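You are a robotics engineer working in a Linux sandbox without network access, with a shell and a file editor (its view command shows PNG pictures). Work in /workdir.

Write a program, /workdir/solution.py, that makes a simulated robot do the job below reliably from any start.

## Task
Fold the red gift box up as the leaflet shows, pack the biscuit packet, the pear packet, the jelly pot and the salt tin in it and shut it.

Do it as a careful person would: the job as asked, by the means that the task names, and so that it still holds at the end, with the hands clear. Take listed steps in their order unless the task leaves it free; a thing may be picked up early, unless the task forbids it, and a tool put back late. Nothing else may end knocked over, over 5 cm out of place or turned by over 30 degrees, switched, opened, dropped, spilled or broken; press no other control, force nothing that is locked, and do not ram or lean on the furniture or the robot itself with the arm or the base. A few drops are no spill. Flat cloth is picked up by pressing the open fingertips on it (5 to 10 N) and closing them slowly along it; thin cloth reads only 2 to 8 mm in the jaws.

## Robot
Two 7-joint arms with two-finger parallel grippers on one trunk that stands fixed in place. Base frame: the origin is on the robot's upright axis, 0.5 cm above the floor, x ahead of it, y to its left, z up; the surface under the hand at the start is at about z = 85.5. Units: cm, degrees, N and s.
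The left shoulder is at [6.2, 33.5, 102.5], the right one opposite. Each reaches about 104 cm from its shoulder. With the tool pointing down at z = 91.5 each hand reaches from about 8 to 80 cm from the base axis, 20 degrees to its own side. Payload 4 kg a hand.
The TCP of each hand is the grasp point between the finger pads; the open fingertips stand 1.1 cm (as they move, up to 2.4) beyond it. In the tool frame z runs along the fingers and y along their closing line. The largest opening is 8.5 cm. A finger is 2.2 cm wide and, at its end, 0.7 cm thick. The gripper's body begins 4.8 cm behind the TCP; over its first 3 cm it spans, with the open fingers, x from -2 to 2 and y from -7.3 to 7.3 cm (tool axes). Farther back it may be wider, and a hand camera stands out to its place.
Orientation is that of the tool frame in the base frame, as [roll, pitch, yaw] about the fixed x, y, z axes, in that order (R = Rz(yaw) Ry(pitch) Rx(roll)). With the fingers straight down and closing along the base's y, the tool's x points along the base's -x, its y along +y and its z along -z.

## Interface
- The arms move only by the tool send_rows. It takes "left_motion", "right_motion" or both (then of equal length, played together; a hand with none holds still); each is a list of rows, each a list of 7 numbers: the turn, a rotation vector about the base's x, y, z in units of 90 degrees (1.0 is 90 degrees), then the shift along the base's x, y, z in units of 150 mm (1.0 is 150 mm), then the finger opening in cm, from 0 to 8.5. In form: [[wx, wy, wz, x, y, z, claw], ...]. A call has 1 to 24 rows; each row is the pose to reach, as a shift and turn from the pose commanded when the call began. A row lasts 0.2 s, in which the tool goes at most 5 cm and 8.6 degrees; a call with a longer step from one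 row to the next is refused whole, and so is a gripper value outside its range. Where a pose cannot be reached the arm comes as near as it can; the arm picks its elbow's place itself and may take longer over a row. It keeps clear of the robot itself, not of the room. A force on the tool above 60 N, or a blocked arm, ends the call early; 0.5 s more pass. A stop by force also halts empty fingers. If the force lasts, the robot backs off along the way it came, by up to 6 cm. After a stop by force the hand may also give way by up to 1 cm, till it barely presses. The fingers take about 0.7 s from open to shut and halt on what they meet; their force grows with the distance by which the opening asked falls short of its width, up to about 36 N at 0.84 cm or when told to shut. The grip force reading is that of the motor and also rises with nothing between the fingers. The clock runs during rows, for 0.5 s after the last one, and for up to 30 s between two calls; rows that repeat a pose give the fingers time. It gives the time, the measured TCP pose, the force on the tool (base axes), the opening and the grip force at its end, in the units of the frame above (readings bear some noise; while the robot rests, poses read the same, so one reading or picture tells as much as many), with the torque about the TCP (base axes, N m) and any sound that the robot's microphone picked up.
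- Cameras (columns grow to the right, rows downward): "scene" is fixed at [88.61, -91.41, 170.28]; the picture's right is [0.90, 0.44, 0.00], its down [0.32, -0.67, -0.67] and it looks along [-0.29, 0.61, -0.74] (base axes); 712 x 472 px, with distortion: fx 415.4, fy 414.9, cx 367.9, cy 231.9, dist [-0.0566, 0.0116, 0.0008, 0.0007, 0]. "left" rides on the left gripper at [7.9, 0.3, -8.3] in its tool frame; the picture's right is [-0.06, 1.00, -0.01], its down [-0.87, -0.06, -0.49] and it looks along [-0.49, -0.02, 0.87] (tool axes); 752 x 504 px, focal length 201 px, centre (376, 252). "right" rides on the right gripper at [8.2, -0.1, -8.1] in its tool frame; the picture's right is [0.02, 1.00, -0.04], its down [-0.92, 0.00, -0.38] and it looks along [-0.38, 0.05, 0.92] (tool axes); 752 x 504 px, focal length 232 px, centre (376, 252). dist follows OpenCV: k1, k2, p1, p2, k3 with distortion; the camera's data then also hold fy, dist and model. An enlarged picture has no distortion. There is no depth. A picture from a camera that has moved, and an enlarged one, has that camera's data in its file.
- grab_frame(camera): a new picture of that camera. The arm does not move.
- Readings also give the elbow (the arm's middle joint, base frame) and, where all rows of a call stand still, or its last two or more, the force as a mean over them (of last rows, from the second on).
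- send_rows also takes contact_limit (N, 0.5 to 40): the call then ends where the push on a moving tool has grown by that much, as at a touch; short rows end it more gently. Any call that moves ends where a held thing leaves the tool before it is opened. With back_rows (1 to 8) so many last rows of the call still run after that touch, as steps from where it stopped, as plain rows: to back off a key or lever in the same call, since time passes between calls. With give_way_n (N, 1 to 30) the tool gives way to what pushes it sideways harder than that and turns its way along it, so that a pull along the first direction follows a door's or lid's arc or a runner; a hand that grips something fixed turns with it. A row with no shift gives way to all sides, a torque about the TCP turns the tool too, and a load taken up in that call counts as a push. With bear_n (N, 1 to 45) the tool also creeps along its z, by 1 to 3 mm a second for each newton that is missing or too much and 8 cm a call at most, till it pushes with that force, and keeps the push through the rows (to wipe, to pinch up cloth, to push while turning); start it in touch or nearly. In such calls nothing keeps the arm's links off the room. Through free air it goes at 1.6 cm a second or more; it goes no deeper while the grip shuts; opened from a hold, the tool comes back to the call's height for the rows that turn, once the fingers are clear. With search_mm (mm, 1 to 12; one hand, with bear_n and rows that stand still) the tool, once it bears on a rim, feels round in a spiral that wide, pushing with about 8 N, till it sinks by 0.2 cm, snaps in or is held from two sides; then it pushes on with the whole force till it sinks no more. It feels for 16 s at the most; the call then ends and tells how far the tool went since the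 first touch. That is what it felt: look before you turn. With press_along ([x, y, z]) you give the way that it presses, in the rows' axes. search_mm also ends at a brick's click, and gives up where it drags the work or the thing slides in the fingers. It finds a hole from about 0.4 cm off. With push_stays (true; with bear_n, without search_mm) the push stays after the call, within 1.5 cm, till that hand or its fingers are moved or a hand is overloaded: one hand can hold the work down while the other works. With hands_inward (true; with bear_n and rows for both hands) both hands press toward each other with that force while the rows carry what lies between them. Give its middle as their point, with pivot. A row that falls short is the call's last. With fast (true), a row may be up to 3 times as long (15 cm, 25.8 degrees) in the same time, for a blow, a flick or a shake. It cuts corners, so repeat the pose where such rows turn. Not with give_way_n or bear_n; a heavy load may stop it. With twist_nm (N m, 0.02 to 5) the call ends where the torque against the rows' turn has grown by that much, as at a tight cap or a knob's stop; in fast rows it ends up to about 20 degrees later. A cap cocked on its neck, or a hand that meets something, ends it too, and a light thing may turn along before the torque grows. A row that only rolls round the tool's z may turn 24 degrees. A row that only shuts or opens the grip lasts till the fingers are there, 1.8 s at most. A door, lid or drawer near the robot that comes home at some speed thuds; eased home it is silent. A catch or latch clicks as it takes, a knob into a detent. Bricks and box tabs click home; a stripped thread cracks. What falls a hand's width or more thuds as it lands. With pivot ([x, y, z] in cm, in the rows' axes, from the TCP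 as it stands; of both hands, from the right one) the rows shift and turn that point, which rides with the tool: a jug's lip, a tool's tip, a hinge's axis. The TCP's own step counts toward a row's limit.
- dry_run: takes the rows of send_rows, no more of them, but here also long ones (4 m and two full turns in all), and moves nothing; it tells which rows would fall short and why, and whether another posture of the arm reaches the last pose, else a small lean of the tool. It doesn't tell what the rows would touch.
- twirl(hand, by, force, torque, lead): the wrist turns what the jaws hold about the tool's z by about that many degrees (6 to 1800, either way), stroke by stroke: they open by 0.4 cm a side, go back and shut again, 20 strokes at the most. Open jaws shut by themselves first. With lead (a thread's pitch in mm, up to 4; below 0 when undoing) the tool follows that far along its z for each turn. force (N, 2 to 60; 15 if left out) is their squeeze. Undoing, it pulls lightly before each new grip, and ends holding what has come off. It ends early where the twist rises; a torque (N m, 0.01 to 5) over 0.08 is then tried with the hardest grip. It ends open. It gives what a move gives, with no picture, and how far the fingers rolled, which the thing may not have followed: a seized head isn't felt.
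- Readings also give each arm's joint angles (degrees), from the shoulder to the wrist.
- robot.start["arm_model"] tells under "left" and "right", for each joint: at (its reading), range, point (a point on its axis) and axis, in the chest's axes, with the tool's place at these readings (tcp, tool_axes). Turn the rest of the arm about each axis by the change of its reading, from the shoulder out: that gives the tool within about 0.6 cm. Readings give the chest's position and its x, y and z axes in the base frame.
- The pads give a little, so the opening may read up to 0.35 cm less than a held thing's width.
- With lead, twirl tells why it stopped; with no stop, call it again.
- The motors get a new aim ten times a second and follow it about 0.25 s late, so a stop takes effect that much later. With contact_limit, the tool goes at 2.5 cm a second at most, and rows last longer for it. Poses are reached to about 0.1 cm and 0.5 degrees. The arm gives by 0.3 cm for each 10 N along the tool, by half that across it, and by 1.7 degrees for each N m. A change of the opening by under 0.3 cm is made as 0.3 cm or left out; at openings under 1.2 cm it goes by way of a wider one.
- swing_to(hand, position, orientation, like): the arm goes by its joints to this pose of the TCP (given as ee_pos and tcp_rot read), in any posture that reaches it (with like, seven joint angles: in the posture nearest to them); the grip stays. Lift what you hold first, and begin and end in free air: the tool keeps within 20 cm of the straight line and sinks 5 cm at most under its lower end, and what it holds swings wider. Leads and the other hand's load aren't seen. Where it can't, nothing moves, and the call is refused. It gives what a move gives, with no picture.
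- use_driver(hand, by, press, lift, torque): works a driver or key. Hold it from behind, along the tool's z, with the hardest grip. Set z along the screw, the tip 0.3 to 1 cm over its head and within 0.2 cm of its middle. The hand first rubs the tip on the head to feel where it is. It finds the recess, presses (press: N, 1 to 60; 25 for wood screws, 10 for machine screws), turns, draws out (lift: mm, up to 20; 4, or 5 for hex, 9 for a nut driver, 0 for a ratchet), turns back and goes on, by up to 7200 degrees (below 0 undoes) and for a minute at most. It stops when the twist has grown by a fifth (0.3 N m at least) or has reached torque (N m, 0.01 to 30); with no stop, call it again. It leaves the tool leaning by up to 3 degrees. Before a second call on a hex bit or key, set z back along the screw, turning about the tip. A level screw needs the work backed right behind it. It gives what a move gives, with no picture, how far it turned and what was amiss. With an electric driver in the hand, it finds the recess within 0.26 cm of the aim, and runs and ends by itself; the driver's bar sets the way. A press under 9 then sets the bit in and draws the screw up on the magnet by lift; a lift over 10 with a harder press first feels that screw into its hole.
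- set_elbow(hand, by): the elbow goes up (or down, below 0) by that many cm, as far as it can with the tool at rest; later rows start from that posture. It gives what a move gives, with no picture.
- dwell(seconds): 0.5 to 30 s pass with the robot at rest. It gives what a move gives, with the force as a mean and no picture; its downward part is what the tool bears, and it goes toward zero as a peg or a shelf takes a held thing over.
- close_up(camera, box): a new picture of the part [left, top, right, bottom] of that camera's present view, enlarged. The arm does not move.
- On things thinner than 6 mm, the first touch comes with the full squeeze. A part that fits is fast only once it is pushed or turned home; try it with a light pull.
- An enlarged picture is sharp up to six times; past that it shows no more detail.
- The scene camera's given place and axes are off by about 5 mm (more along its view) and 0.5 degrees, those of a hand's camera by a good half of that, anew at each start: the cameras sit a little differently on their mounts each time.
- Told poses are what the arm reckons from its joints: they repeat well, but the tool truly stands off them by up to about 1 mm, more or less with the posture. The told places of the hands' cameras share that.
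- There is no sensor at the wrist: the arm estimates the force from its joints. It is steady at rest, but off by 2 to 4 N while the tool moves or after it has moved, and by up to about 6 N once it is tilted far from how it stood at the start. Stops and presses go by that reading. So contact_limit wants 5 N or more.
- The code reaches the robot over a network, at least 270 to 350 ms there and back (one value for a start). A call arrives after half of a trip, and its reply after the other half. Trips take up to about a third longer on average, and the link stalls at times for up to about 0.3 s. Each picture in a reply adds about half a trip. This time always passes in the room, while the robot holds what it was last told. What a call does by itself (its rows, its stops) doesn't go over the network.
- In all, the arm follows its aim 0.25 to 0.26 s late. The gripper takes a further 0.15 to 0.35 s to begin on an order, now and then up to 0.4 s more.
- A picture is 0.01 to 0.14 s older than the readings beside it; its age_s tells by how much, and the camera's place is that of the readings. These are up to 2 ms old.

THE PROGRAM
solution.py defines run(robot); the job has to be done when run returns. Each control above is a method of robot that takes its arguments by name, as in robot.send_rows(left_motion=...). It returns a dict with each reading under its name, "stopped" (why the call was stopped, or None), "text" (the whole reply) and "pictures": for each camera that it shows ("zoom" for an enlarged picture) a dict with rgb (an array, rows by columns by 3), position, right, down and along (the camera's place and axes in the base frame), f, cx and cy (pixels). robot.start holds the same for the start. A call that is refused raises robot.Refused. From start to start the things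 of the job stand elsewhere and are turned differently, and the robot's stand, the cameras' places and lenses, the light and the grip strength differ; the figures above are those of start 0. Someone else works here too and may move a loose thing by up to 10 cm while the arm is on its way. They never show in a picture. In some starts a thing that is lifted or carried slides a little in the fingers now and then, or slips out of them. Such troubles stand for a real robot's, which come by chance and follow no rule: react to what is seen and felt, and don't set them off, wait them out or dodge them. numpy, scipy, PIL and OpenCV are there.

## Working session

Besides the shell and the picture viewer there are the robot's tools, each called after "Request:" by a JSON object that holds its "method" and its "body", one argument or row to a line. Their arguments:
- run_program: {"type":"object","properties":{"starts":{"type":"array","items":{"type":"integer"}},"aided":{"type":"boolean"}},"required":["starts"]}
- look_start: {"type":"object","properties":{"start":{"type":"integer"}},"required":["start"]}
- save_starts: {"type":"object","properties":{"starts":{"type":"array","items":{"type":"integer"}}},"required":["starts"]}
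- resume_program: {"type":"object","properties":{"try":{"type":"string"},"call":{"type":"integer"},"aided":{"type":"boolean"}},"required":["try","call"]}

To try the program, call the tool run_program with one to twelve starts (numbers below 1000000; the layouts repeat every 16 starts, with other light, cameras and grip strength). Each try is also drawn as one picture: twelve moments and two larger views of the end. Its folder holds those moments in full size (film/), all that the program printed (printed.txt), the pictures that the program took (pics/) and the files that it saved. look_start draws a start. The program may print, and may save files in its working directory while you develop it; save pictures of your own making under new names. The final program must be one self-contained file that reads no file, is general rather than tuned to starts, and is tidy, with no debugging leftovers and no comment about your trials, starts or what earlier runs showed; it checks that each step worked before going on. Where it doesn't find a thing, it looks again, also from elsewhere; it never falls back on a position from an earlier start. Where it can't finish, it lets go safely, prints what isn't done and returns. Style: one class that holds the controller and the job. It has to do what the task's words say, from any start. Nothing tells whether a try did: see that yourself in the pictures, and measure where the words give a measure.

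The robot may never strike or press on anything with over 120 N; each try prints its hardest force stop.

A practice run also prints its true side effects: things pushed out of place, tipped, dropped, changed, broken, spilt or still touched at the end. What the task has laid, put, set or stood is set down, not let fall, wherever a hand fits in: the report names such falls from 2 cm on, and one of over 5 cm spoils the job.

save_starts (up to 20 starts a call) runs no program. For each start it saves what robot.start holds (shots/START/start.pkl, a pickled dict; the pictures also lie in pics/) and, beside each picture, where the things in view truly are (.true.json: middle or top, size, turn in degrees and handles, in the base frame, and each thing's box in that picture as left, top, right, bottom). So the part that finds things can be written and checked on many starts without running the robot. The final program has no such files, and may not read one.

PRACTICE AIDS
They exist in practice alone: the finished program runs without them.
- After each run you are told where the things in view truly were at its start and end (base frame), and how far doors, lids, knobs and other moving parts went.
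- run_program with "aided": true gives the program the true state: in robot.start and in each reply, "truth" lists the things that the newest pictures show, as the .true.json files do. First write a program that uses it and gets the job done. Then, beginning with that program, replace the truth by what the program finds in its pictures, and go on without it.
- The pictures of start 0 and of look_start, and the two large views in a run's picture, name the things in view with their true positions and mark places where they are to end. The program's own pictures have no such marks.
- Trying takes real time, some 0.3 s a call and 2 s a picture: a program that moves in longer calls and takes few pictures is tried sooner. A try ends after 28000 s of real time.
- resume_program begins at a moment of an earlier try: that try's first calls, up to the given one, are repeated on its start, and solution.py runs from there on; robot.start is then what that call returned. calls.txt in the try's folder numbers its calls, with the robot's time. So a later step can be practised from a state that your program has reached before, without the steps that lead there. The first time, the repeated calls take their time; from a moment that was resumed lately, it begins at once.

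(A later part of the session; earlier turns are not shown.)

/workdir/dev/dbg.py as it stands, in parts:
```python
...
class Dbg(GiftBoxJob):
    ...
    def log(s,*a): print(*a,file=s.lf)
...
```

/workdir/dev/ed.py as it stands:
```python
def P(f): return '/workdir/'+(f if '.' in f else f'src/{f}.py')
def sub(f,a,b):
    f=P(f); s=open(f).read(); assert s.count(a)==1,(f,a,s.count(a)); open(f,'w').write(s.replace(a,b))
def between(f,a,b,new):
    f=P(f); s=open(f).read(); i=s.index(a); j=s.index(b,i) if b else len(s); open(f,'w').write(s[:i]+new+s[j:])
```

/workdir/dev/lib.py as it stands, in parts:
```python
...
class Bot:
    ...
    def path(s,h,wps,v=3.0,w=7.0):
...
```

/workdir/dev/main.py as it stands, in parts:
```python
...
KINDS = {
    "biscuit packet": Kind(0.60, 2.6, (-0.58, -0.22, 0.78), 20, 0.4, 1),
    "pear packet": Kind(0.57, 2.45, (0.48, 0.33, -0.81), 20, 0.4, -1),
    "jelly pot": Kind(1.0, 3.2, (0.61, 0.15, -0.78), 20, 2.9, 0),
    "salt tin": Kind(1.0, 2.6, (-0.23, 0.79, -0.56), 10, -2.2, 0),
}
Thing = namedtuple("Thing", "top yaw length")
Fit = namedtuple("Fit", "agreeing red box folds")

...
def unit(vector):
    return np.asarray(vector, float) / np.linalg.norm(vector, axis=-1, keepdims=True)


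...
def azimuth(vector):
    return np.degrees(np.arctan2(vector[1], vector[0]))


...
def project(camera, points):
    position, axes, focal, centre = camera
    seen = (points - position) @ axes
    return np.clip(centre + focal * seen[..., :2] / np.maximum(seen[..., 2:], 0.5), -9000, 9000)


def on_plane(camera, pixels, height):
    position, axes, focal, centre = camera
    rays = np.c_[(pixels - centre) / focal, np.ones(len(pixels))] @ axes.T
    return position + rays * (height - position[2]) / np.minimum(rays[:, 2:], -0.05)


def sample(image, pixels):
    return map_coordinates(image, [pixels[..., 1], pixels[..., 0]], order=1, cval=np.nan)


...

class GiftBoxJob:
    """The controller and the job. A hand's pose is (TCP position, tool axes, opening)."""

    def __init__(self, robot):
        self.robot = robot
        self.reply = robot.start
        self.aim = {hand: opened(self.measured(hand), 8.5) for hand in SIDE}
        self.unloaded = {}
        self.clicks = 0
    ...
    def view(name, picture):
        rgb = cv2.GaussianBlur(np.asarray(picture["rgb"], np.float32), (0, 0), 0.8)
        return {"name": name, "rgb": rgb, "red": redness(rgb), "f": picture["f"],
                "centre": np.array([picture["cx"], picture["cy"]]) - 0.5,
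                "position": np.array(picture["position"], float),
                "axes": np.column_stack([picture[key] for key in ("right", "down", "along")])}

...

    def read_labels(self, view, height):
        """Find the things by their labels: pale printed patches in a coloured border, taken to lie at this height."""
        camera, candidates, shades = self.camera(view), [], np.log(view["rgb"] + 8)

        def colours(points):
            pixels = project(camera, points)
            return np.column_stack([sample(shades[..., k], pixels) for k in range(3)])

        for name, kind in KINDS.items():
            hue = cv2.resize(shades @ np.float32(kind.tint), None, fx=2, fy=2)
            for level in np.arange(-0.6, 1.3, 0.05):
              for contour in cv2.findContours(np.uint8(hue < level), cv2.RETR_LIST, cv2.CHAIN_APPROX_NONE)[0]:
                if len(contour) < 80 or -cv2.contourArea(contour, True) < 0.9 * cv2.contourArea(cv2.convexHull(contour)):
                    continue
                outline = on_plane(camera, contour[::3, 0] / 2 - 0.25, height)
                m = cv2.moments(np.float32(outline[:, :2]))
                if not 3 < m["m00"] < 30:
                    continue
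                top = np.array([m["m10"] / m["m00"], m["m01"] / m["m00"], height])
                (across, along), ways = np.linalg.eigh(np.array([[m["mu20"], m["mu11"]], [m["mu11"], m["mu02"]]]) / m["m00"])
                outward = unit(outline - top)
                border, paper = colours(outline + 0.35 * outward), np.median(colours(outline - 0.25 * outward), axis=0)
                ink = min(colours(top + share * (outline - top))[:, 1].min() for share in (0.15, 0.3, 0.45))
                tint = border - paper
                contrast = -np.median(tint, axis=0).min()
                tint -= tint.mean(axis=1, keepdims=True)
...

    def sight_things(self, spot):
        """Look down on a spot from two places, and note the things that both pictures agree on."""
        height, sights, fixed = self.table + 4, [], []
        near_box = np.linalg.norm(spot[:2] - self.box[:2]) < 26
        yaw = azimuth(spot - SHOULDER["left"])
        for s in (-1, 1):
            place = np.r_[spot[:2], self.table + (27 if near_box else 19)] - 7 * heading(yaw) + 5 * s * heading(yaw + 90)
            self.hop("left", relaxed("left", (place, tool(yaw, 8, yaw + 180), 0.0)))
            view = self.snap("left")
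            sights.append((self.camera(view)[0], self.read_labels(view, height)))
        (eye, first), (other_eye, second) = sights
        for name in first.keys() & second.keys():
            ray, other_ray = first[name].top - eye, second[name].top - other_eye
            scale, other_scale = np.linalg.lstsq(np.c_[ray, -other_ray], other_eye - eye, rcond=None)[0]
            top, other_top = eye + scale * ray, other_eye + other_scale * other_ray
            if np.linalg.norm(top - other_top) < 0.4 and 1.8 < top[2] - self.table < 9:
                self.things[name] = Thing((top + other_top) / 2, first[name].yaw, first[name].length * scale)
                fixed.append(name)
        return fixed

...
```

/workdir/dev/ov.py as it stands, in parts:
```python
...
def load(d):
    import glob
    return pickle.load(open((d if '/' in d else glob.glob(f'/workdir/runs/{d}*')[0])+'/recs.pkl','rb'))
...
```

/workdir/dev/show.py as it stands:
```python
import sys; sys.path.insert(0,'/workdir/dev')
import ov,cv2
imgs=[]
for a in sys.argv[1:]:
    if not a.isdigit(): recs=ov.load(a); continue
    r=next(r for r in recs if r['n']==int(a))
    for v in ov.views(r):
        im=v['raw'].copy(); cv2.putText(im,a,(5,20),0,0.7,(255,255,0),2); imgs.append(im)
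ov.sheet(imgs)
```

View /workdir/pics/m.png

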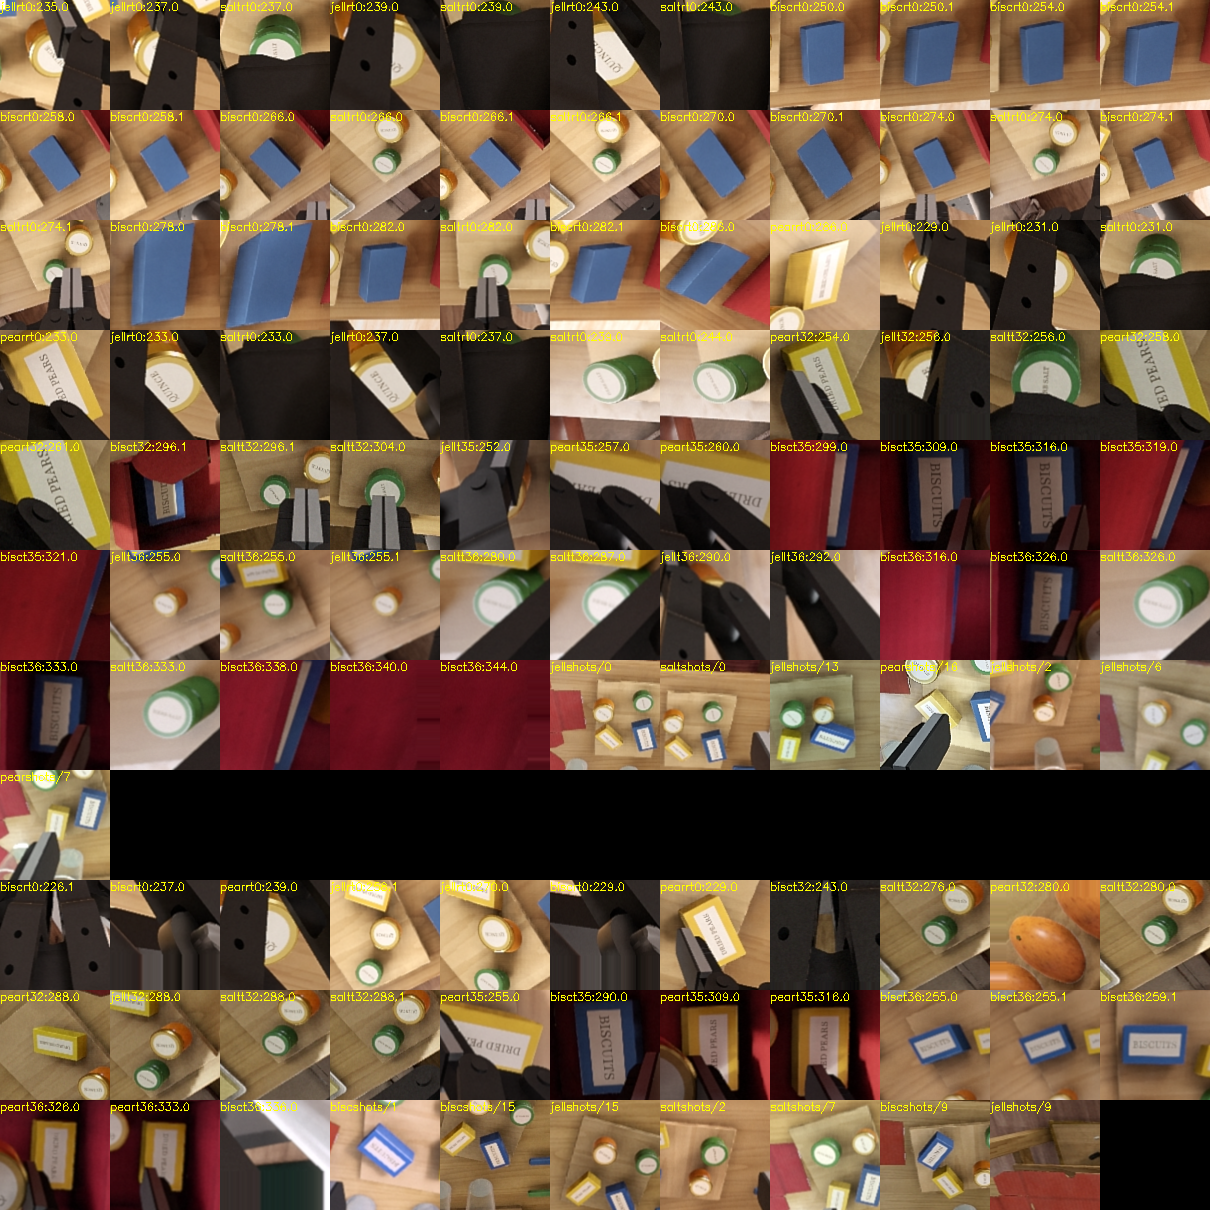

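```bash
cd /workdir; for r in 054_start32 054_start35 054_start36 054_start46 045_start34 045_start39 045_start43 045_start46; do echo == $r; grep -E "raise_back/press|square_front l" runs/$r/log.txt | sed -e "s/ J\[[^]]*\]//" | cut -c1-150| head -3;  grep -E -m7 "raise_side(/ease|/press)? r|slacken_back r" runs/$r/log.txt | sed -e "s/ J\[[^]]*\]//" | cut -c1-150; done
```

```text
== 054_start32
78 raise_back/press r[4.2,-9.8,2.2] F[-2,0,28] g0.18 D30 BW=92 box[0.2,0.1,-1.5]t0
89 square_front l[-8.5,4.9,4.2] F[0,1,0] g0.0 D47
90 square_front l[-7.0,4.9,4.2] F[0,1,0] g0.0 D48 FW=92
106 raise_side/ease r[4.6,-9.9,1.9] F[0,0,5] g0.18 D31 BW=90 LBE=90
109 raise_side r[4.5,-10.5,1.9] F[1,1,6] g0.18 D28 RO=15 box[0.1,-0.6,0.9]t15
110 raise_side/press r[4.5,-10.5,1.8] F[0,1,11] g0.18 D28 box[0.1,-0.6,0.9]t15
115 raise_side/ease r[4.5,-10.4,1.9] F[-1,1,4] g0.18 D28 box[0.1,-0.6,0.9]t15
116 raise_side r[4.7,-9.9,2.2] F[-1,0,2] g0.18 D31 RO=4 RBE=87 box[0.6,0.1,-1.1]t2
117 raise_side/press r[4.6,-9.9,1.8] F[-1,0,11] g0.18 D30 RO=2 box[0.5,0.1,-0.1]t1
120 raise_side/slacken_back r[4.7,-9.9,2.2] F[0,0,1] g0.18 D33 BW=86 box[0.5,0.1,-1.1]t1
== 054_start35
78 raise_back/press r[4.1,-9.7,1.8] F[1,-2,29] g0.19 D27 RO=2 BW=92 box[0.3,0.3,-1.2]t0
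89 square_front l[-8.5,4.8,4.0] F[0,-1,1] g0.0 D54
90 square_front l[-7.1,4.9,4.1] F[-5,0,1] g0.0 D55 FW=92
105 raise_side/ease r[4.0,-10.0,1.3] F[0,1,-1] g0.19 D27 BW=88 RBE=88 LBE=90 box[-0.0,-0.0,-0.7]t2
108 raise_side r[4.0,-10.5,1.4] F[0,1,-1] g0.19 D26 RO=12 RT=2 box[0.3,-0.6,-1.7]t15
109 raise_side/press r[3.9,-10.4,0.8] F[1,0,9] g0.19 D25 RO=16 BW=90 box[0.3,-0.6,-1.7]t16
114 raise_side/ease r[3.8,-10.5,0.8] F[0,0,1] g0.19 D25 box[0.2,-0.6,-1.7]t15
115 raise_side r[4.1,-9.8,1.8] F[1,0,-1] g0.19 D31 RO=5 BW=86 RBE=86 box[0.5,0.3,-2.7]t5
116 raise_side/press r[3.9,-10.0,0.7] F[0,0,11] g0.19 D30 RO=0 BW=92 box[0.5,0.2,-3.7]t0
119 raise_side/slacken_back r[3.9,-10.0,1.0] F[2,0,-1] g0.19 D32 RO=2 BW=87 box[0.5,0.3,-3.7]t0
== 054_start36
92 raise_back/press r[4.1,-9.9,2.0] F[-4,-1,24] g0.19 D32 BW=92 box[0.3,0.2,-1.5]t0
103 square_front l[-8.5,4.9,4.0] F[0,1,0] g0.0 D65
104 square_front l[-7.1,4.9,4.1] F[-2,1,-1] g0.0 D65 FW=92
120 raise_side/ease r[4.0,-9.7,1.0] F[2,-2,8] g0.19 D33 LBE=91 BW=90
123 raise_side r[3.9,-10.0,1.0] F[1,2,10] g0.19 D34 RO=15 box[-0.2,-0.1,0.6]t15
124 raise_side/press r[3.9,-10.0,1.0] F[0,2,12] g0.19 D34 box[-0.2,-0.1,0.6]t15
129 raise_side/ease r[3.8,-10.1,1.0] F[0,0,4] g0.19 D34 box[-0.2,-0.2,-0.4]t15
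130 raise_side r[4.1,-9.9,1.9] F[-1,-1,2] g0.19 D33 RO=4 BW=86 RBE=86 box[0.6,0.2,-2.4]t4
131 raise_side/press r[3.8,-10.0,1.0] F[-1,0,7] g0.19 D32 RFE=85 RO=0 BW=92 box[0.3,0.3,-3.4]t0
134 raise_side/slacken_back r[3.8,-10.0,1.3] F[0,0,0] g0.19 D34 BW=86 box[0.2,0.2,-2.4]t1
== 054_start46
90 raise_back/press r[4.2,-9.9,2.0] F[-5,-3,25] g0.19 D28 BW=92 box[0.2,0.0,-1.2]t0
101 square_front l[-8.6,4.9,4.1] F[-3,-1,2] g0.0 D64
102 square_front l[-7.6,5.1,4.0] F[-10,2,4] g0.0 D65 FW=79 box[0.4,0.1,-0.8]t0
117 raise_side/ease r[4.4,-9.9,1.6] F[2,-2,8] g0.19 D29 BW=90
120 raise_side r[4.2,-10.4,1.1] F[-2,-2,0] g0.19 D27 RO=0 BW=43 RBE=70 box[1.0,0.6,-9.3]t0
121 raise_side/press r[4.1,-10.4,1.1] F[-2,-1,11] g0.19 D26 box[1.1,0.6,-9.3]t0
126 raise_side/ease r[4.1,-10.4,1.1] F[-2,0,6] g0.19 D27 box[1.1,0.6,-9.3]t0
127 raise_side r[4.2,-9.8,1.7] F[0,-3,0] g0.24 D29 RBE=84 box[-0.1,0.4,-2.3]t2
128 raise_side/press r[4.0,-9.8,1.2] F[1,-1,11] g0.24 D28 box[-0.3,0.4,-3.3]t0
131 raise_side/slacken_back r[4.1,-9.9,1.3] F[-1,1,-1] g0.24 D31 box[-0.1,0.4,-3.3]t4
== 045_start34
== 045_start39
83 raise_back/press r[4.1,-9.8,1.8] F[-2,-1,23] g0.21 D33 BW=92 box[0.3,0.2,-1.7]t0
98 raise_side/ease r[4.2,-9.9,1.0] F[1,1,6] g0.21 D33 BW=90 LBE=90
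101 raise_side r[4.2,-10.2,1.0] F[1,3,5] g0.21 D31 RFE=90 RO=15 box[0.1,-0.4,0.1]t15
102 raise_side/press r[4.2,-10.2,1.0] F[1,2,10] g0.21 D31 box[0.0,-0.5,0.1]t16
107 raise_side/ease r[4.1,-10.6,1.0] F[0,-2,5] g0.21 D31 box[-0.1,-0.9,1.1]t15
108 raise_side r[4.3,-10.1,1.5] F[-2,0,0] g0.21 D34 RO=4 BW=88 box[0.3,-0.3,0.1]t2
109 raise_side/press r[4.1,-10.1,1.0] F[-1,0,11] g0.21 D33 RO=1 BW=92 box[0.1,-0.3,0.1]t0
== 045_start43
71 raise_back/press r[4.2,-9.9,1.8] F[0,-2,24] g0.19 D33 BW=92
87 raise_side/ease r[4.0,-9.7,0.9] F[-2,-2,3] g0.19 D33 BW=90
90 raise_side r[4.0,-10.0,1.0] F[-3,2,5] g0.19 D38 RO=15 box[0.1,-0.3,0.3]t15
91 raise_side/press r[4.0,-10.0,1.0] F[0,1,11] g0.19 D38 box[0.1,-0.3,0.3]t15
96 raise_side/ease r[3.9,-10.2,1.0] F[-2,-3,1] g0.19 D38 box[-0.2,-0.6,1.3]t15
97 raise_side r[4.3,-10.0,1.8] F[-1,-1,0] g0.19 D33 BW=87 RO=2 box[0.7,-0.1,-1.7]t4
98 raise_side/press r[4.0,-10.0,0.9] F[0,-1,11] g0.19 D32 BW=92 RO=-0 box[0.4,0.1,-1.7]t0
111 raise_side/ease r[4.0,-9.7,0.9] F[0,-1,0] g0.19 D33 LT=118 LI=-43 box[0.3,0.3,-1.7]t0 !STOP stopped in row 1 (left hand): the held thing left the 
== 045_start46
72 raise_back/press r[4.1,-9.8,2.0] F[-5,0,24] g0.19 D29 BW=92
87 raise_side/ease r[4.4,-9.8,1.8] F[1,0,11] g0.19 D29 BW=90 LBE=90
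89 raise_side r[4.4,-10.3,1.8] F[-1,0,9] g0.19 D28 RO=15 box[-0.1,-0.4,0.4]t15
90 raise_side/press r[4.4,-10.3,1.8] F[-1,-1,12] g0.19 D28 box[-0.0,-0.5,0.4]t15
95 raise_side/ease r[4.3,-10.5,1.8] F[0,-3,6] g0.19 D28 box[-0.5,-1.0,3.4]t15
96 raise_side r[4.1,-10.0,1.8] F[1,-5,0] g0.19 D29 RO=4 box[-0.7,-0.5,3.4]t0
97 raise_side/press r[4.1,-9.9,1.8] F[-1,-4,13] g0.19 D28 BW=92 RBE=93 box[-0.7,-0.5,3.4]t0
```

```bash
cd /workdir; grep -n "[0-9] jell\[\|D[0-9]* .*jell\[" runs/054_start32/log.txt | grep -v SIGHT | cut -c1-220 | head; python3 - <<'E'
import sys; sys.path.insert(0,'dev')
import ov, numpy as np
recs=ov.load('054_start32'); last=None
for r in recs:
    c=r['ti'].get('jelly pot',{}).get('centre')
    if c!=last: print(r['n'],r['kind'],c); last=c
E
sed -n '/SIGHT/,$p' runs/054_start36/log.txt | sed -e "s/ J\[[^]]*\]//" | grep -E "SIGHT|UNMOVED False|INHAND|LOOK|set_down|STOP|LID|squeeze.*/[0-9]|spread" | cut -c1-190
```

```text
174:160 raise_side l[-2.3,10.7,2.8] F[1,-1,2] g0.63 D32 J[-3,21,-26,131,28,-6,-47] box[-0.0,0.5,-0.2]t22 jell[-2.8,15.5,3.0]y50t0
177:163 raise_side/crease r[-0.3,-7.9,11.8] F[-1,-5,4] g0.0 D48 J[43,20,32,100,-38,53,98] RFE=90 RO=90 RBE=91 box[-0.1,0.6,-0.2]t22 jell[-2.8,15.7,3.0]y50t0
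178:164 crease/wait box[-0.1,0.8,-0.2]t22 jell[-2.8,15.9,3.0]y51t0
19 survey [49.5, 16.2, 88.5]
180 locate [49.7, 17.3, 88.5]
SIGHT bisc[0.02, -0.07, 0.09]L-0.07y-0 pear[0.03, -0.03, 0.02]L-0.22y1
SIGHT bisc[0.05, -0.08, 0.08]L-0.04y-0 pear[0.06, -0.05, -0.13]L-0.08y1 salt[0.01, -0.09, -0.15]L0.08 jell[0.1, -0.02, -0.04]L-0.20
LOOK [-0.05, 0.09, 0.16] moved [-0.1, 0.1, 0.7] []
276 squeeze/grip l[-4.6,33.4,2.5] F[1,0,1] g4.4/4.2 D62
INHAND [0.28 0.01 0.69]
INHAND [0.27 0.05 0.61]
LOOK [-0.02, 0.13, -0.06] moved [-0.0, -0.0, 0.2] []
284 put/set_down l[0.7,4.2,1.4] F[0,2,3] g4.4/4.0 D61 bisc[0.3,4.2,1.6]y-1t0
285 set_down/grip l[0.6,4.2,1.3] F[0,1,1] g5.24 D61 box[-0.3,0.6,-1.1]t0 bisc[0.2,4.6,1.6]y-1t0
296 squeeze/grip l[-5.8,25.9,2.3] F[0,0,1] g3.73/8.5 D61 box[-0.3,0.6,-1.1]t0
INHAND [ 2.1  -0.02  1.81]
INHAND [2.18 0.05 1.55]
LOOK [-0.07, 0.05, -0.12] moved [-0.0, 0.6, -0.9] []
304 put/set_down l[-1.4,-4.6,1.2] F[-1,2,3] g3.73/8.0 D64 pear[0.3,-4.4,1.5]y1t0
305 set_down/grip l[-1.4,-4.5,1.1] F[0,1,1] g4.56 D64 box[-0.4,-0.5,1.9]t0 bisc[-0.1,3.6,1.6]y2t0 pear[0.2,-4.8,1.5]y2t0
308 spread_packets/travel l[0.6,-0.4,9.0] F[0,0,-1] g0.0 D68 box[-0.4,-0.5,1.9]t0
309 spread_packets l[0.6,-0.3,4.0] F[0,1,0] g0.0 D66 box[-0.4,-0.5,1.9]t0
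310 spread_packets l[0.6,-0.4,0.8] F[0,1,0] g0.0 D65 box[-0.4,-0.5,1.9]t0
311 spread_packets l[0.6,-0.4,0.8] F[0,0,1] g6.13 D65 box[-0.4,-0.5,1.9]t0 bisc[-0.0,6.3,1.6]y-1t0 pear[0.1,-6.7,1.5]y1t0
312 spread_packets/grip l[0.8,-0.5,0.6] F[1,0,2] g3.05 D66 box[-0.3,-0.4,1.9]t0 bisc[0.0,6.6,1.6]y-1t0
313 spread_packets l[0.6,-0.4,9.0] F[1,2,0] g3.05 D68 box[-0.3,-0.4,1.9]t0
322 squeeze/grip l[-15.0,33.8,2.4] F[-1,1,0] g4.29/17.3 D41 box[-0.3,-0.4,1.9]t0
INHAND [ 0.94  0.03 -0.27]
INHAND None
LOOK [-0.03, 0.03, 0.11] moved [-0.4, -0.3, 1.8] []
330 put/set_down l[3.1,-0.3,1.4] F[-2,2,0] g4.29/17.6 D65 jell[2.9,-0.3,1.9]y46t0
331 set_down/grip l[3.1,-0.3,1.4] F[-2,2,1] g5.13 D65
343 squeeze/grip l[-10.4,23.6,1.9] F[-1,1,0] g4.59/17.6 D50
INHAND [0.18 0.02 0.47]
INHAND [0.23 0.12 0.19]
LOOK [-0.02, 0.01, 0.07] moved [0.0, 0.0, 0.0] []
350 put/set_down l[-2.0,-0.2,0.9] F[1,0,2] g4.59/18.2 D66 salt[-2.2,-0.1,1.5]y79t0
351 set_down/grip l[-2.1,-0.2,0.9] F[0,1,1] g5.4 D66
LOOK [-0.13, 0.02, -0.2] moved [0.1, -0.0, 0.3] [('LID', -22, -23.6)]
363 lower_lid r[0.3,-0.0,13.2] F[0,0,1] g0.0 D48 BW=91 LID=42 box[-0.2,-0.0,-0.2]t0
364 lower_lid r[-2.3,-0.0,9.0] F[-1,-4,28] g0.0 D44 LID=71 box[-0.4,0.0,-0.2]t0 bisc[0.3,6.9,1.6]y-3t1 jell[2.6,-0.4,1.9]y46t0 salt[-2.5,-0.2,1.5]y79t0
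366 lower_lid r[7.1,-0.0,19.1] F[-2,-1,1] g0.0 D57 LID=44 box[-0.4,0.0,-0.2]t0
LOOK [0.02, 0.15, 0.29] moved [-0.4, 0.0, -0.5] [('LID', 47, 43.6)]
375 tuck_in l[-6.2,-0.1,7.2] F[-1,0,1] g0.0 D59 LID=64 TF=107 box[0.2,0.1,0.3]t0 salt[-1.9,-0.1,1.5]y79t0
376 tuck_in l[-7.3,-0.1,6.6] F[0,0,0] g0.0 D58 LID=67 TF=102 box[0.2,0.1,0.3]t0
LOOK [0.02, 0.11, -0.42] moved [0.2, -0.1, 0.7] [('LID', 70, 67.2)]
385 press_lid l[-3.2,-0.0,9.5] F[-3,6,41] g0.0 D61 LID=72
LOOK [0.05, 0.13, -0.32] moved [-0.0, -0.0, -0.1] [('LID', 72, 71.5)]
396 tuck_in l[-6.1,-0.1,7.6] F[-5,0,1] g0.0 D60 LID=76 LW=91 TF=103 box[0.5,0.1,-0.3]t0
397 tuck_in l[-7.0,-0.0,6.5] F[0,0,0] g0.0 D58 LID=82 TF=96 box[0.3,0.1,-0.3]t0
LOOK [-0.0, -0.03, 0.19] moved [0.3, 0.0, -0.5] [('LID', 82, 81.6)]
406 press_lid l[-3.7,0.1,6.0] F[-1,0,4] g0.0 D61 LID=92 TF=88
LOOK [-0.03, 0.04, 0.35] moved [0.0, -0.1, -0.2] [('LID', 88, 91.5)]
```

```bash
cd /workdir; for r in 32 35 36; do echo == $r; grep -E " [LR]W=" runs/054_start$r/log.txt | sed -e "s/ J\[[^]]*\]//" | cut -c1-150; done; python3 - <<'E'
import sys; sys.path.insert(0,'dev')
import ov, numpy as np
for d in ('054_start35','054_start36'):
  for r in ov.load(d)[-8:]:
    print(r['n'],r['kind'],{k:r['tf'][k] for k in ('left wing','right wing','lid','tuck','left wall','right wall','front','back')})
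E
python3 dev/show.py 054_start36 370 391
```

```text
== 32
93 push_wing_back l[8.5,12.5,11.7] F[0,4,-2] g0.0 D49 LW=-46
95 push_wing_back l[3.2,13.4,11.7] F[1,1,-2] g0.0 D44 LW=-23
198 fold_wing r[5.3,-7.4,12.3] F[-2,-1,2] g3.0/1.3 D53 LID=-4 RW=133
199 fold_wing r[6.0,-7.4,12.3] F[-2,0,3] g1.52/1.1 D53 RW=155
201 fold_wing r[5.5,-16.6,18.6] F[-1,0,1] g4.59 D55 LID=-1 RW=92
223 fold_wing l[5.3,7.4,12.3] F[1,3,-2] g3.03 D57 LID=-4 LW=133
224 fold_wing l[6.0,7.4,12.3] F[1,4,-2] g1.66 D58 LW=152
226 fold_wing l[5.5,16.6,18.5] F[1,1,-2] g4.55 D61 LID=-1 LW=90
== 35
93 push_wing_back l[8.6,12.5,11.6] F[-3,2,0] g0.0 D65 LW=-45 box[0.0,0.1,0.2]t2
95 push_wing_back l[3.2,13.4,11.7] F[0,0,0] g0.0 D60 LW=-23
196 fold_wing r[5.3,-7.5,12.4] F[0,-2,-2] g3.04 D47 RW=127 LID=-3 box[0.2,0.2,0.7]t1
197 fold_wing r[6.0,-7.5,12.4] F[-1,-2,-1] g1.43 D47 RW=151 LID=-1 box[0.3,0.2,0.7]t0
199 fold_wing r[5.5,-16.6,18.6] F[1,-1,-1] g4.59 D49 RW=90 LID=0
220 fold_wing l[5.3,7.5,12.4] F[0,2,0] g3.01 D59 LID=-4 LW=131
221 fold_wing l[6.0,7.5,12.4] F[-2,0,-1] g1.64 D60 LW=151
223 fold_wing l[5.5,16.6,18.6] F[-1,1,0] g4.59 D58 LID=-1 LW=90
== 36
107 push_wing_back l[8.6,12.5,11.6] F[-1,3,-1] g0.0 D64 LW=-48
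109 push_wing_back l[3.3,13.5,11.6] F[1,1,-1] g0.0 D59 LW=-24
210 fold_wing r[5.3,-7.5,12.3] F[1,-3,1] g3.05 D58 RW=130 LID=-3 box[0.2,0.2,0.1]t0
211 fold_wing r[6.0,-7.5,12.4] F[-3,-1,1] g1.57 D59 RW=152 box[0.2,0.2,0.1]t0
213 fold_wing r[5.5,-16.7,18.7] F[-3,-1,2] g4.64 D63 RW=90 LID=-1
234 fold_wing l[5.3,7.4,12.4] F[0,2,0] g2.97 D59 LID=-4 LW=133
235 fold_wing l[6.0,7.4,12.4] F[0,1,0] g1.59 D59 LW=153
237 fold_wing l[5.5,16.5,18.6] F[1,0,0] g4.59 D56 LID=-1 LW=91 box[-0.2,0.0,0.2]t0
386 press_lid/wait LW=93 TF=100
396 tuck_in l[-6.1,-0.1,7.6] F[-5,0,1] g0.0 D60 LID=76 LW=91 TF=103 box[0.5,0.1,-0.3]t0
329 hand {'left wing': 89.7, 'right wing': 89.8, 'lid': -23.5, 'tuck': 60.7, 'left wall': 89.6, 'right wall': 89.6, 'front': 89.4, 'back': 89.2}
330 locate {'left wing': 89.7, 'right wing': 89.8, 'lid': -23.5, 'tuck': 60.7, 'left wall': 89.6, 'right wall': 89.6, 'front': 89.4, 'back': 89.2}
336 unmoved {'left wing': 89.7, 'right wing': 89.8, 'lid': -23.5, 'tuck': 60.7, 'left wall': 89.6, 'right wall': 89.6, 'front': 89.4, 'back': 89.2}
341 locate {'left wing': 89.7, 'right wing': 89.8, 'lid': -23.5, 'tuck': 60.7, 'left wall': 89.6, 'right wall': 89.6, 'front': 89.4, 'back': 89.2}
353 locate {'left wing': 89.4, 'right wing': 89.8, 'lid': 51.1, 'tuck': 60.7, 'left wall': 89.6, 'right wall': 89.6, 'front': 89.4, 'back': 91.3}
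365 locate {'left wing': 89.4, 'right wing': 89.8, 'lid': 73.8, 'tuck': 100.3, 'left wall': 89.6, 'right wall': 89.6, 'front': 89.4, 'back': 90.2}
374 locate {'left wing': 88.9, 'right wing': 89.8, 'lid': 91.5, 'tuck': 88.0, 'left wall': 89.6, 'right wall': 89.6, 'front': 89.4, 'back': 90.5}
375 end {'left wing': 88.9, 'right wing': 89.8, 'lid': 91.5, 'tuck': 88.0, 'left wall': 89.6, 'right wall': 89.6, 'front': 89.4, 'back': 90.5}
353 unmoved {'left wing': 90.8, 'right wing': 90.3, 'lid': -23.6, 'tuck': 61.5, 'left wall': 89.6, 'right wall': 89.6, 'front': 89.5, 'back': 89.3}
358 locate {'left wing': 90.8, 'right wing': 90.3, 'lid': -23.6, 'tuck': 61.5, 'left wall': 89.6, 'right wall': 89.6, 'front': 89.5, 'back': 89.3}
370 locate {'left wing': 91.1, 'right wing': 90.3, 'lid': 43.6, 'tuck': 61.5, 'left wall': 89.6, 'right wall': 89.6, 'front': 89.5, 'back': 91.1}
382 locate {'left wing': 91.1, 'right wing': 90.3, 'lid': 67.2, 'tuck': 102.3, 'left wall': 89.6, 'right wall': 89.6, 'front': 89.4, 'back': 90.7}
391 locate {'left wing': 93.4, 'right wing': 90.3, 'lid': 71.5, 'tuck': 99.9, 'left wall': 89.6, 'right wall': 89.6, 'front': 89.0, 'back': 89.3}
403 locate {'left wing': 91.1, 'right wing': 90.3, 'lid': 81.6, 'tuck': 96.3, 'left wall': 89.6, 'right wall': 89.6, 'front': 89.2, 'back': 90.2}
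412 locate {'left wing': 91.1, 'right wing': 90.2, 'lid': 91.5, 'tuck': 88.0, 'left wall': 89.6, 'right wall': 89.6, 'front': 89.3, 'back': 90.5}
413 end {'left wing': 91.1, 'right wing': 90.2, 'lid': 91.5, 'tuck': 88.0, 'left wall': 89.6, 'right wall': 89.6, 'front': 89.3, 'back': 90.5}
```

View /workdir/pics/m.png

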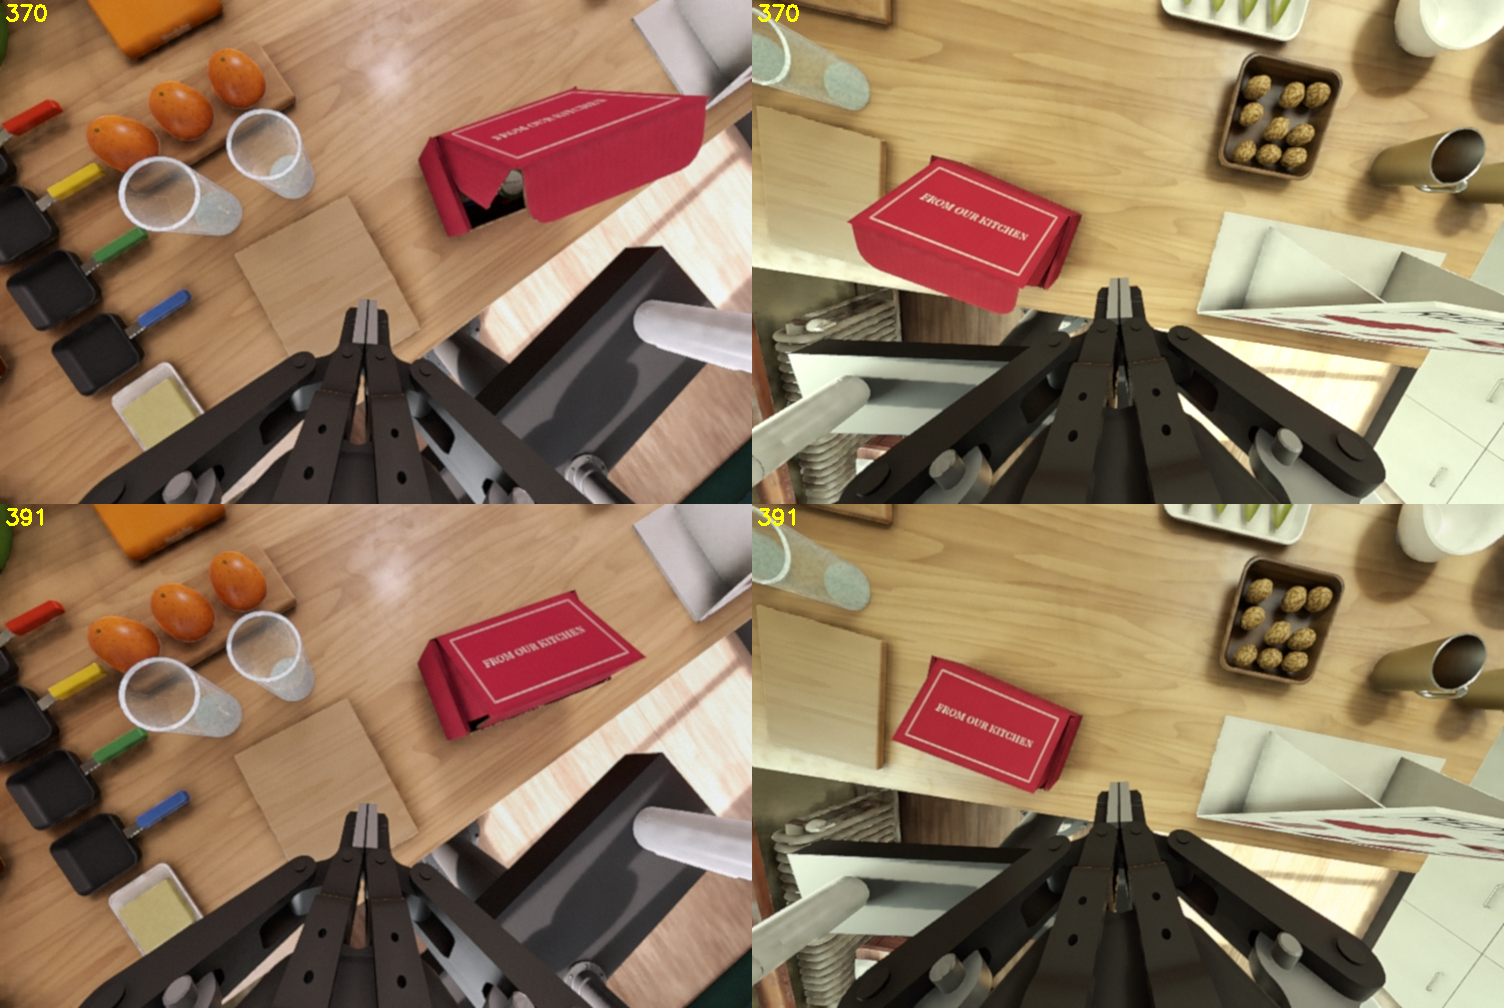

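```bash
cd /workdir; python3 - <<'E'
import sys; sys.path.insert(0,'dev')
from ed import *
between('5_pack','    def read_labels','    def sight_things','''    def read_labels(self, view, height):
        """Find the things by their labels, taken to lie at this height.

        A label is outlined by its brightness or, where a shadow crosses it, by its hue.
        """
        camera, shades, found = self.camera(view), np.log(view["rgb"] + 8), {}
        bright = list(patches(camera, view["rgb"].min(axis=2), range(24, 245, 8), height))
        for name, kind in KINDS.items():
            untinted = patches(camera, -shades @ np.float32(kind.tint), np.arange(-1.2, 0.4, 0.06), height)
            for candidates, least in ((bright, 0.06), (untinted, 0.4)):
                labels = [patch for patch in candidates if is_label(kind, patch, camera, shades, least)]
                if labels:
                    patch = min(labels, key=lambda label: label.bias)
                    found[name] = Thing(patch.middle, patch.yaw, patch.along * (5.55 if kind.slim == 1 else 4.24))
                    break
        return found

''')
sub('1_head','Fit = namedtuple','Patch = namedtuple("Patch", "outline middle yaw along across bias")\nFit = namedtuple')
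sub('1_head','''class GiftBoxJob:''','''def patches(camera, image, levels, height):
    """Label-sized convex patches above each level. The bias is how far the level is from their edge's middle."""
    enlarged = cv2.resize(image, None, fx=2, fy=2)
    for level in levels:
        for contour in cv2.findContours(np.uint8(enlarged > level), cv2.RETR_LIST, cv2.CHAIN_APPROX_NONE)[0]:
            if len(contour) < 80 or -cv2.contourArea(contour, True) < 0.92 * cv2.contourArea(cv2.convexHull(contour)):
                continue
            outline = on_plane(camera, contour[::3, 0] / 2 - 0.25, height)
            m = cv2.moments(cv2.convexHull(np.float32(outline[:, :2])))
            if 3 < m["m00"] < 30:
                middle = np.array([m["m10"] / m["m00"], m["m01"] / m["m00"], height])
                spreads, ways = np.linalg.eigh(np.array([[m["mu20"], m["mu11"]], [m["mu11"], m["mu02"]]]) / m["m00"])
                edge = [np.median(sample(image, project(camera, outline + d * unit(outline - middle)))) for d in (-0.25, 0.35)]
                yield Patch(outline, middle, azimuth(ways[:, 1]), *np.sqrt(spreads[::-1]), abs(level - np.mean(edge)))


def is_label(kind, patch, camera, shades, least):
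    """A label has the kind's shape, bears print and has a darker border, tinted by `least` at least."""
    def colours(points):
        pixels = project(camera, points)
        return np.column_stack([sample(shades[..., k], pixels) for k in range(3)])

    if abs(np.log(patch.across / patch.along / (1 if kind.slim == 1 else 0.71 * kind.slim))) > 0.2:
        return False
    spokes = patch.outline - patch.middle
    paper = np.median(colours(patch.outline - 0.25 * unit(spokes)), axis=0)
    ink = min(colours(patch.middle + share * spokes)[:, 1].min() for share in (0.15, 0.3, 0.45))
    border = colours(patch.outline + 0.35 * unit(spokes)) - paper
    tint = border - border.mean(axis=1, keepdims=True)
    return (ink < paper[1] - 0.08 and np.median(border, axis=0).min() < -0.25
            and np.mean(tint @ kind.tint > least) > 0.8 and unit(np.median(tint, axis=0)) @ kind.tint > 0.8)


class GiftBoxJob:''')
E
./build; python3 dev/t_lab2.py; python3 - <<'E'
import pickle
for t,o,_ in pickle.load(open('/tmp/lab.pkl','rb')):
    if t.startswith('054_start32') and 'biscuit packet' in o: print(t,[None if x is None else round(float(x),2) for x in o['biscuit packet'][:4]])
E
```

```text
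054_start32:243.0 [51.17, 1.43, -16.78, 32.26]
054_start32:243.1 [0.08, 1.01, -0.28, 32.39]
054_start32:254.0 [0.07, 1.0, -0.29, 18.05]
054_start32:256.0 [0.08, 1.0, -0.34, 14.66]
054_start32:258.0 [0.08, 1.0, -0.14, 11.34]
054_start32:261.0 [0.07, 1.0, 0.06, 11.37]
054_start32:264.0 [0.03, 1.0, 0.37, 11.42]
054_start32:271.0 [0.06, 1.01, -0.59, 19.06]
054_start32:276.0 [0.18, 1.01, -0.82, 33.37]
054_start32:276.1 [0.14, 1.01, -0.74, 33.47]
054_start32:280.0 [0.15, 1.01, -0.87, 33.34]
054_start32:280.1 [0.15, 1.01, -0.74, 33.45]
054_start32:284.0 [0.16, 1.01, -0.76, 33.98]
054_start32:284.1 [0.16, 1.01, -0.27, 37.04]
054_start32:288.0 [0.16, 1.02, -1.09, 34.08]
054_start32:288.1 [0.13, 1.01, -0.81, 33.15]
054_start32:292.0 [0.17, 1.0, -0.69, 36.42]
054_start32:292.1 [0.17, 1.0, -0.64, 38.37]
054_start32:296.0 [0.16, 1.01, -0.87, 35.18]
054_start32:296.1 [None, None, None, 39.7]
054_start32:304.0 [0.22, 1.0, -0.59, 39.43]
054_start32:312.0 [None, None, None, 56.3]Traceback (most recent call last):
  File "<stdin>", line 22, in <module>
  File "/workdir/dev/ed.py", line 3, in sub
    f=P(f); s=open(f).read(); assert s.count(a)==1,(f,a,s.count(a)); open(f,'w').write(s.replace(a,b))
                                     ^^^^^^^^^^^^^
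AssertionError: ('/workdir/src/1_head.py', 'class GiftBoxJob:', 0)
multiprocessing.pool.RemoteTraceback: 
"""
Traceback (most recent call last):
  File "/workdir/dev/t_lab2.py", line 36, in one
    if key not in R: R[key]=(hs[n],j.read_labels(v,hs[n]))
                                   ~~~~~~~~~~~~~^^^^^^^^^
  File "/workdir/dev/main.py", line 1003, in read_labels
    bright = list(patches(camera, view["rgb"].min(axis=2), range(24, 245, 8), height))
                  ^^^^^^^
NameError: name 'patches' is not defined. Did you mean: 'Patch'?
"""

The above exception was the direct cause of the following exception:

Traceback (most recent call last):
  File "/workdir/dev/t_lab2.py", line 46, in <module>
    with Pool() as P: R=P.map(one,D)
                        ~~~~~^^^^^^^
NameError: name 'patches' is not defined
```

```bash
cd /workdir; tail -c 200 src/1_head.py | cat -A | tail -4; cat >> src/1_head.py <<'E'
def patches(camera, image, levels, height):
    """Label-sized convex patches above each level. The bias is how far the level is from their edge's middle."""
    enlarged = cv2.resize(image, None, fx=2, fy=2)
    for level in levels:
        for contour in cv2.findContours(np.uint8(enlarged > level), cv2.RETR_LIST, cv2.CHAIN_APPROX_NONE)[0]:
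            if len(contour) < 80 or -cv2.contourArea(contour, True) < 0.92 * cv2.contourArea(cv2.convexHull(contour)):
                continue
            outline = on_plane(camera, contour[::3, 0] / 2 - 0.25, height)
            m = cv2.moments(cv2.convexHull(np.float32(outline[:, :2])))
            if 3 < m["m00"] < 30:
                middle = np.array([m["m10"] / m["m00"], m["m01"] / m["m00"], height])
                spreads, ways = np.linalg.eigh(np.array([[m["mu20"], m["mu11"]], [m["mu11"], m["mu02"]]]) / m["m00"])
                edge = [np.median(sample(image, project(camera, outline + d * unit(outline - middle)))) for d in (-0.25, 0.35)]
                yield Patch(outline, middle, azimuth(ways[:, 1]), *np.sqrt(spreads[::-1]), abs(level - np.mean(edge)))


def is_label(kind, patch, camera, shades, least):
    """A label has the kind's shape, bears print and has a darker border, tinted by `least` at least."""
    def colours(points):
        pixels = project(camera, points)
        return np.column_stack([sample(shades[..., k], pixels) for k in range(3)])

    if abs(np.log(patch.across / patch.along / (1 if kind.slim == 1 else 0.71 * kind.slim))) > 0.2:
        return False
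    spokes = patch.outline - patch.middle
    paper = np.median(colours(patch.outline - 0.25 * unit(spokes)), axis=0)
    ink = min(colours(patch.middle + share * spokes)[:, 1].min() for share in (0.15, 0.3, 0.45))
    border = colours(patch.outline + 0.35 * unit(spokes)) - paper
    tint = border - border.mean(axis=1, keepdims=True)
    return (ink < paper[1] - 0.08 and np.median(border, axis=0).min() < -0.25
            and np.mean(tint @ kind.tint > least) > 0.8 and unit(np.median(tint, axis=0)) @ kind.tint > 0.8)


E
./build; python3 dev/t_lab2.py; python3 - <<'E'
import pickle
print([(t[-5:],None if o['biscuit packet'][0] is None else round(float(o['biscuit packet'][0]),2)) for t,o,_ in pickle.load(open('/tmp/lab.pkl','rb')) if t.startswith('054_start32') and 'biscuit packet' in o])
E
```

```text
    tint = np.log(rgb + 8) @ np.float32([1, -1.5, 0.5])$
    return tint - np.clip(np.percentile(tint[::4, ::4], 30), -0.3, 0.25)$
$
$
135 pictures; time 0.13806981039635932
0 biscuit packet 63 of 95 err [0.11 0.19] len [0.952 0.993 1.016] yaw 5.3
   wrong []
0 pear packet 82 of 91 err [0.14 0.29] len [0.882 0.977 0.989] yaw 12.0
   wrong [('041_start0:226.0', np.float64(46.9)), ('041_start0:239.0', np.float64(7.6))]
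0 jelly pot 82 of 96 err [0.1  0.22] len [0.971 1.001 1.039] yaw 0.0
   wrong []
0 salt tin 94 of 110 err [0.12 0.22] len [0.949 1.006 1.021] yaw 0.0
   wrong []
shots biscuit packet 19 of 19 err [0.27 0.57] len [0.933 0.972 1.003] yaw 1.2
   wrong []
shots pear packet 16 of 19 err [0.3  0.66] len [0.914 0.968 0.998] yaw 0.7
   wrong []
shots jelly pot 17 of 19 err [0.28 0.61] len [0.938 0.994 1.095] yaw 0.0
   wrong []
shots salt tin 18 of 19 err [0.24 0.58] len [0.927 0.998 1.019] yaw 0.0
   wrong []
[('243.0', 0.07), ('243.1', 0.1), ('254.0', 0.07), ('256.0', 0.08), ('258.0', 0.09), ('261.0', 0.08), ('264.0', 0.02), ('271.0', 0.06), ('276.0', 0.16), ('276.1', 0.14), ('280.0', 0.13), ('280.1', 0.13), ('284.0', 0.15), ('284.1', 0.16), ('288.0', 0.15), ('288.1', 0.13), ('292.0', 0.15), ('292.1', 0.17), ('296.0', None), ('296.1', None), ('304.0', None), ('312.0', None)]
```

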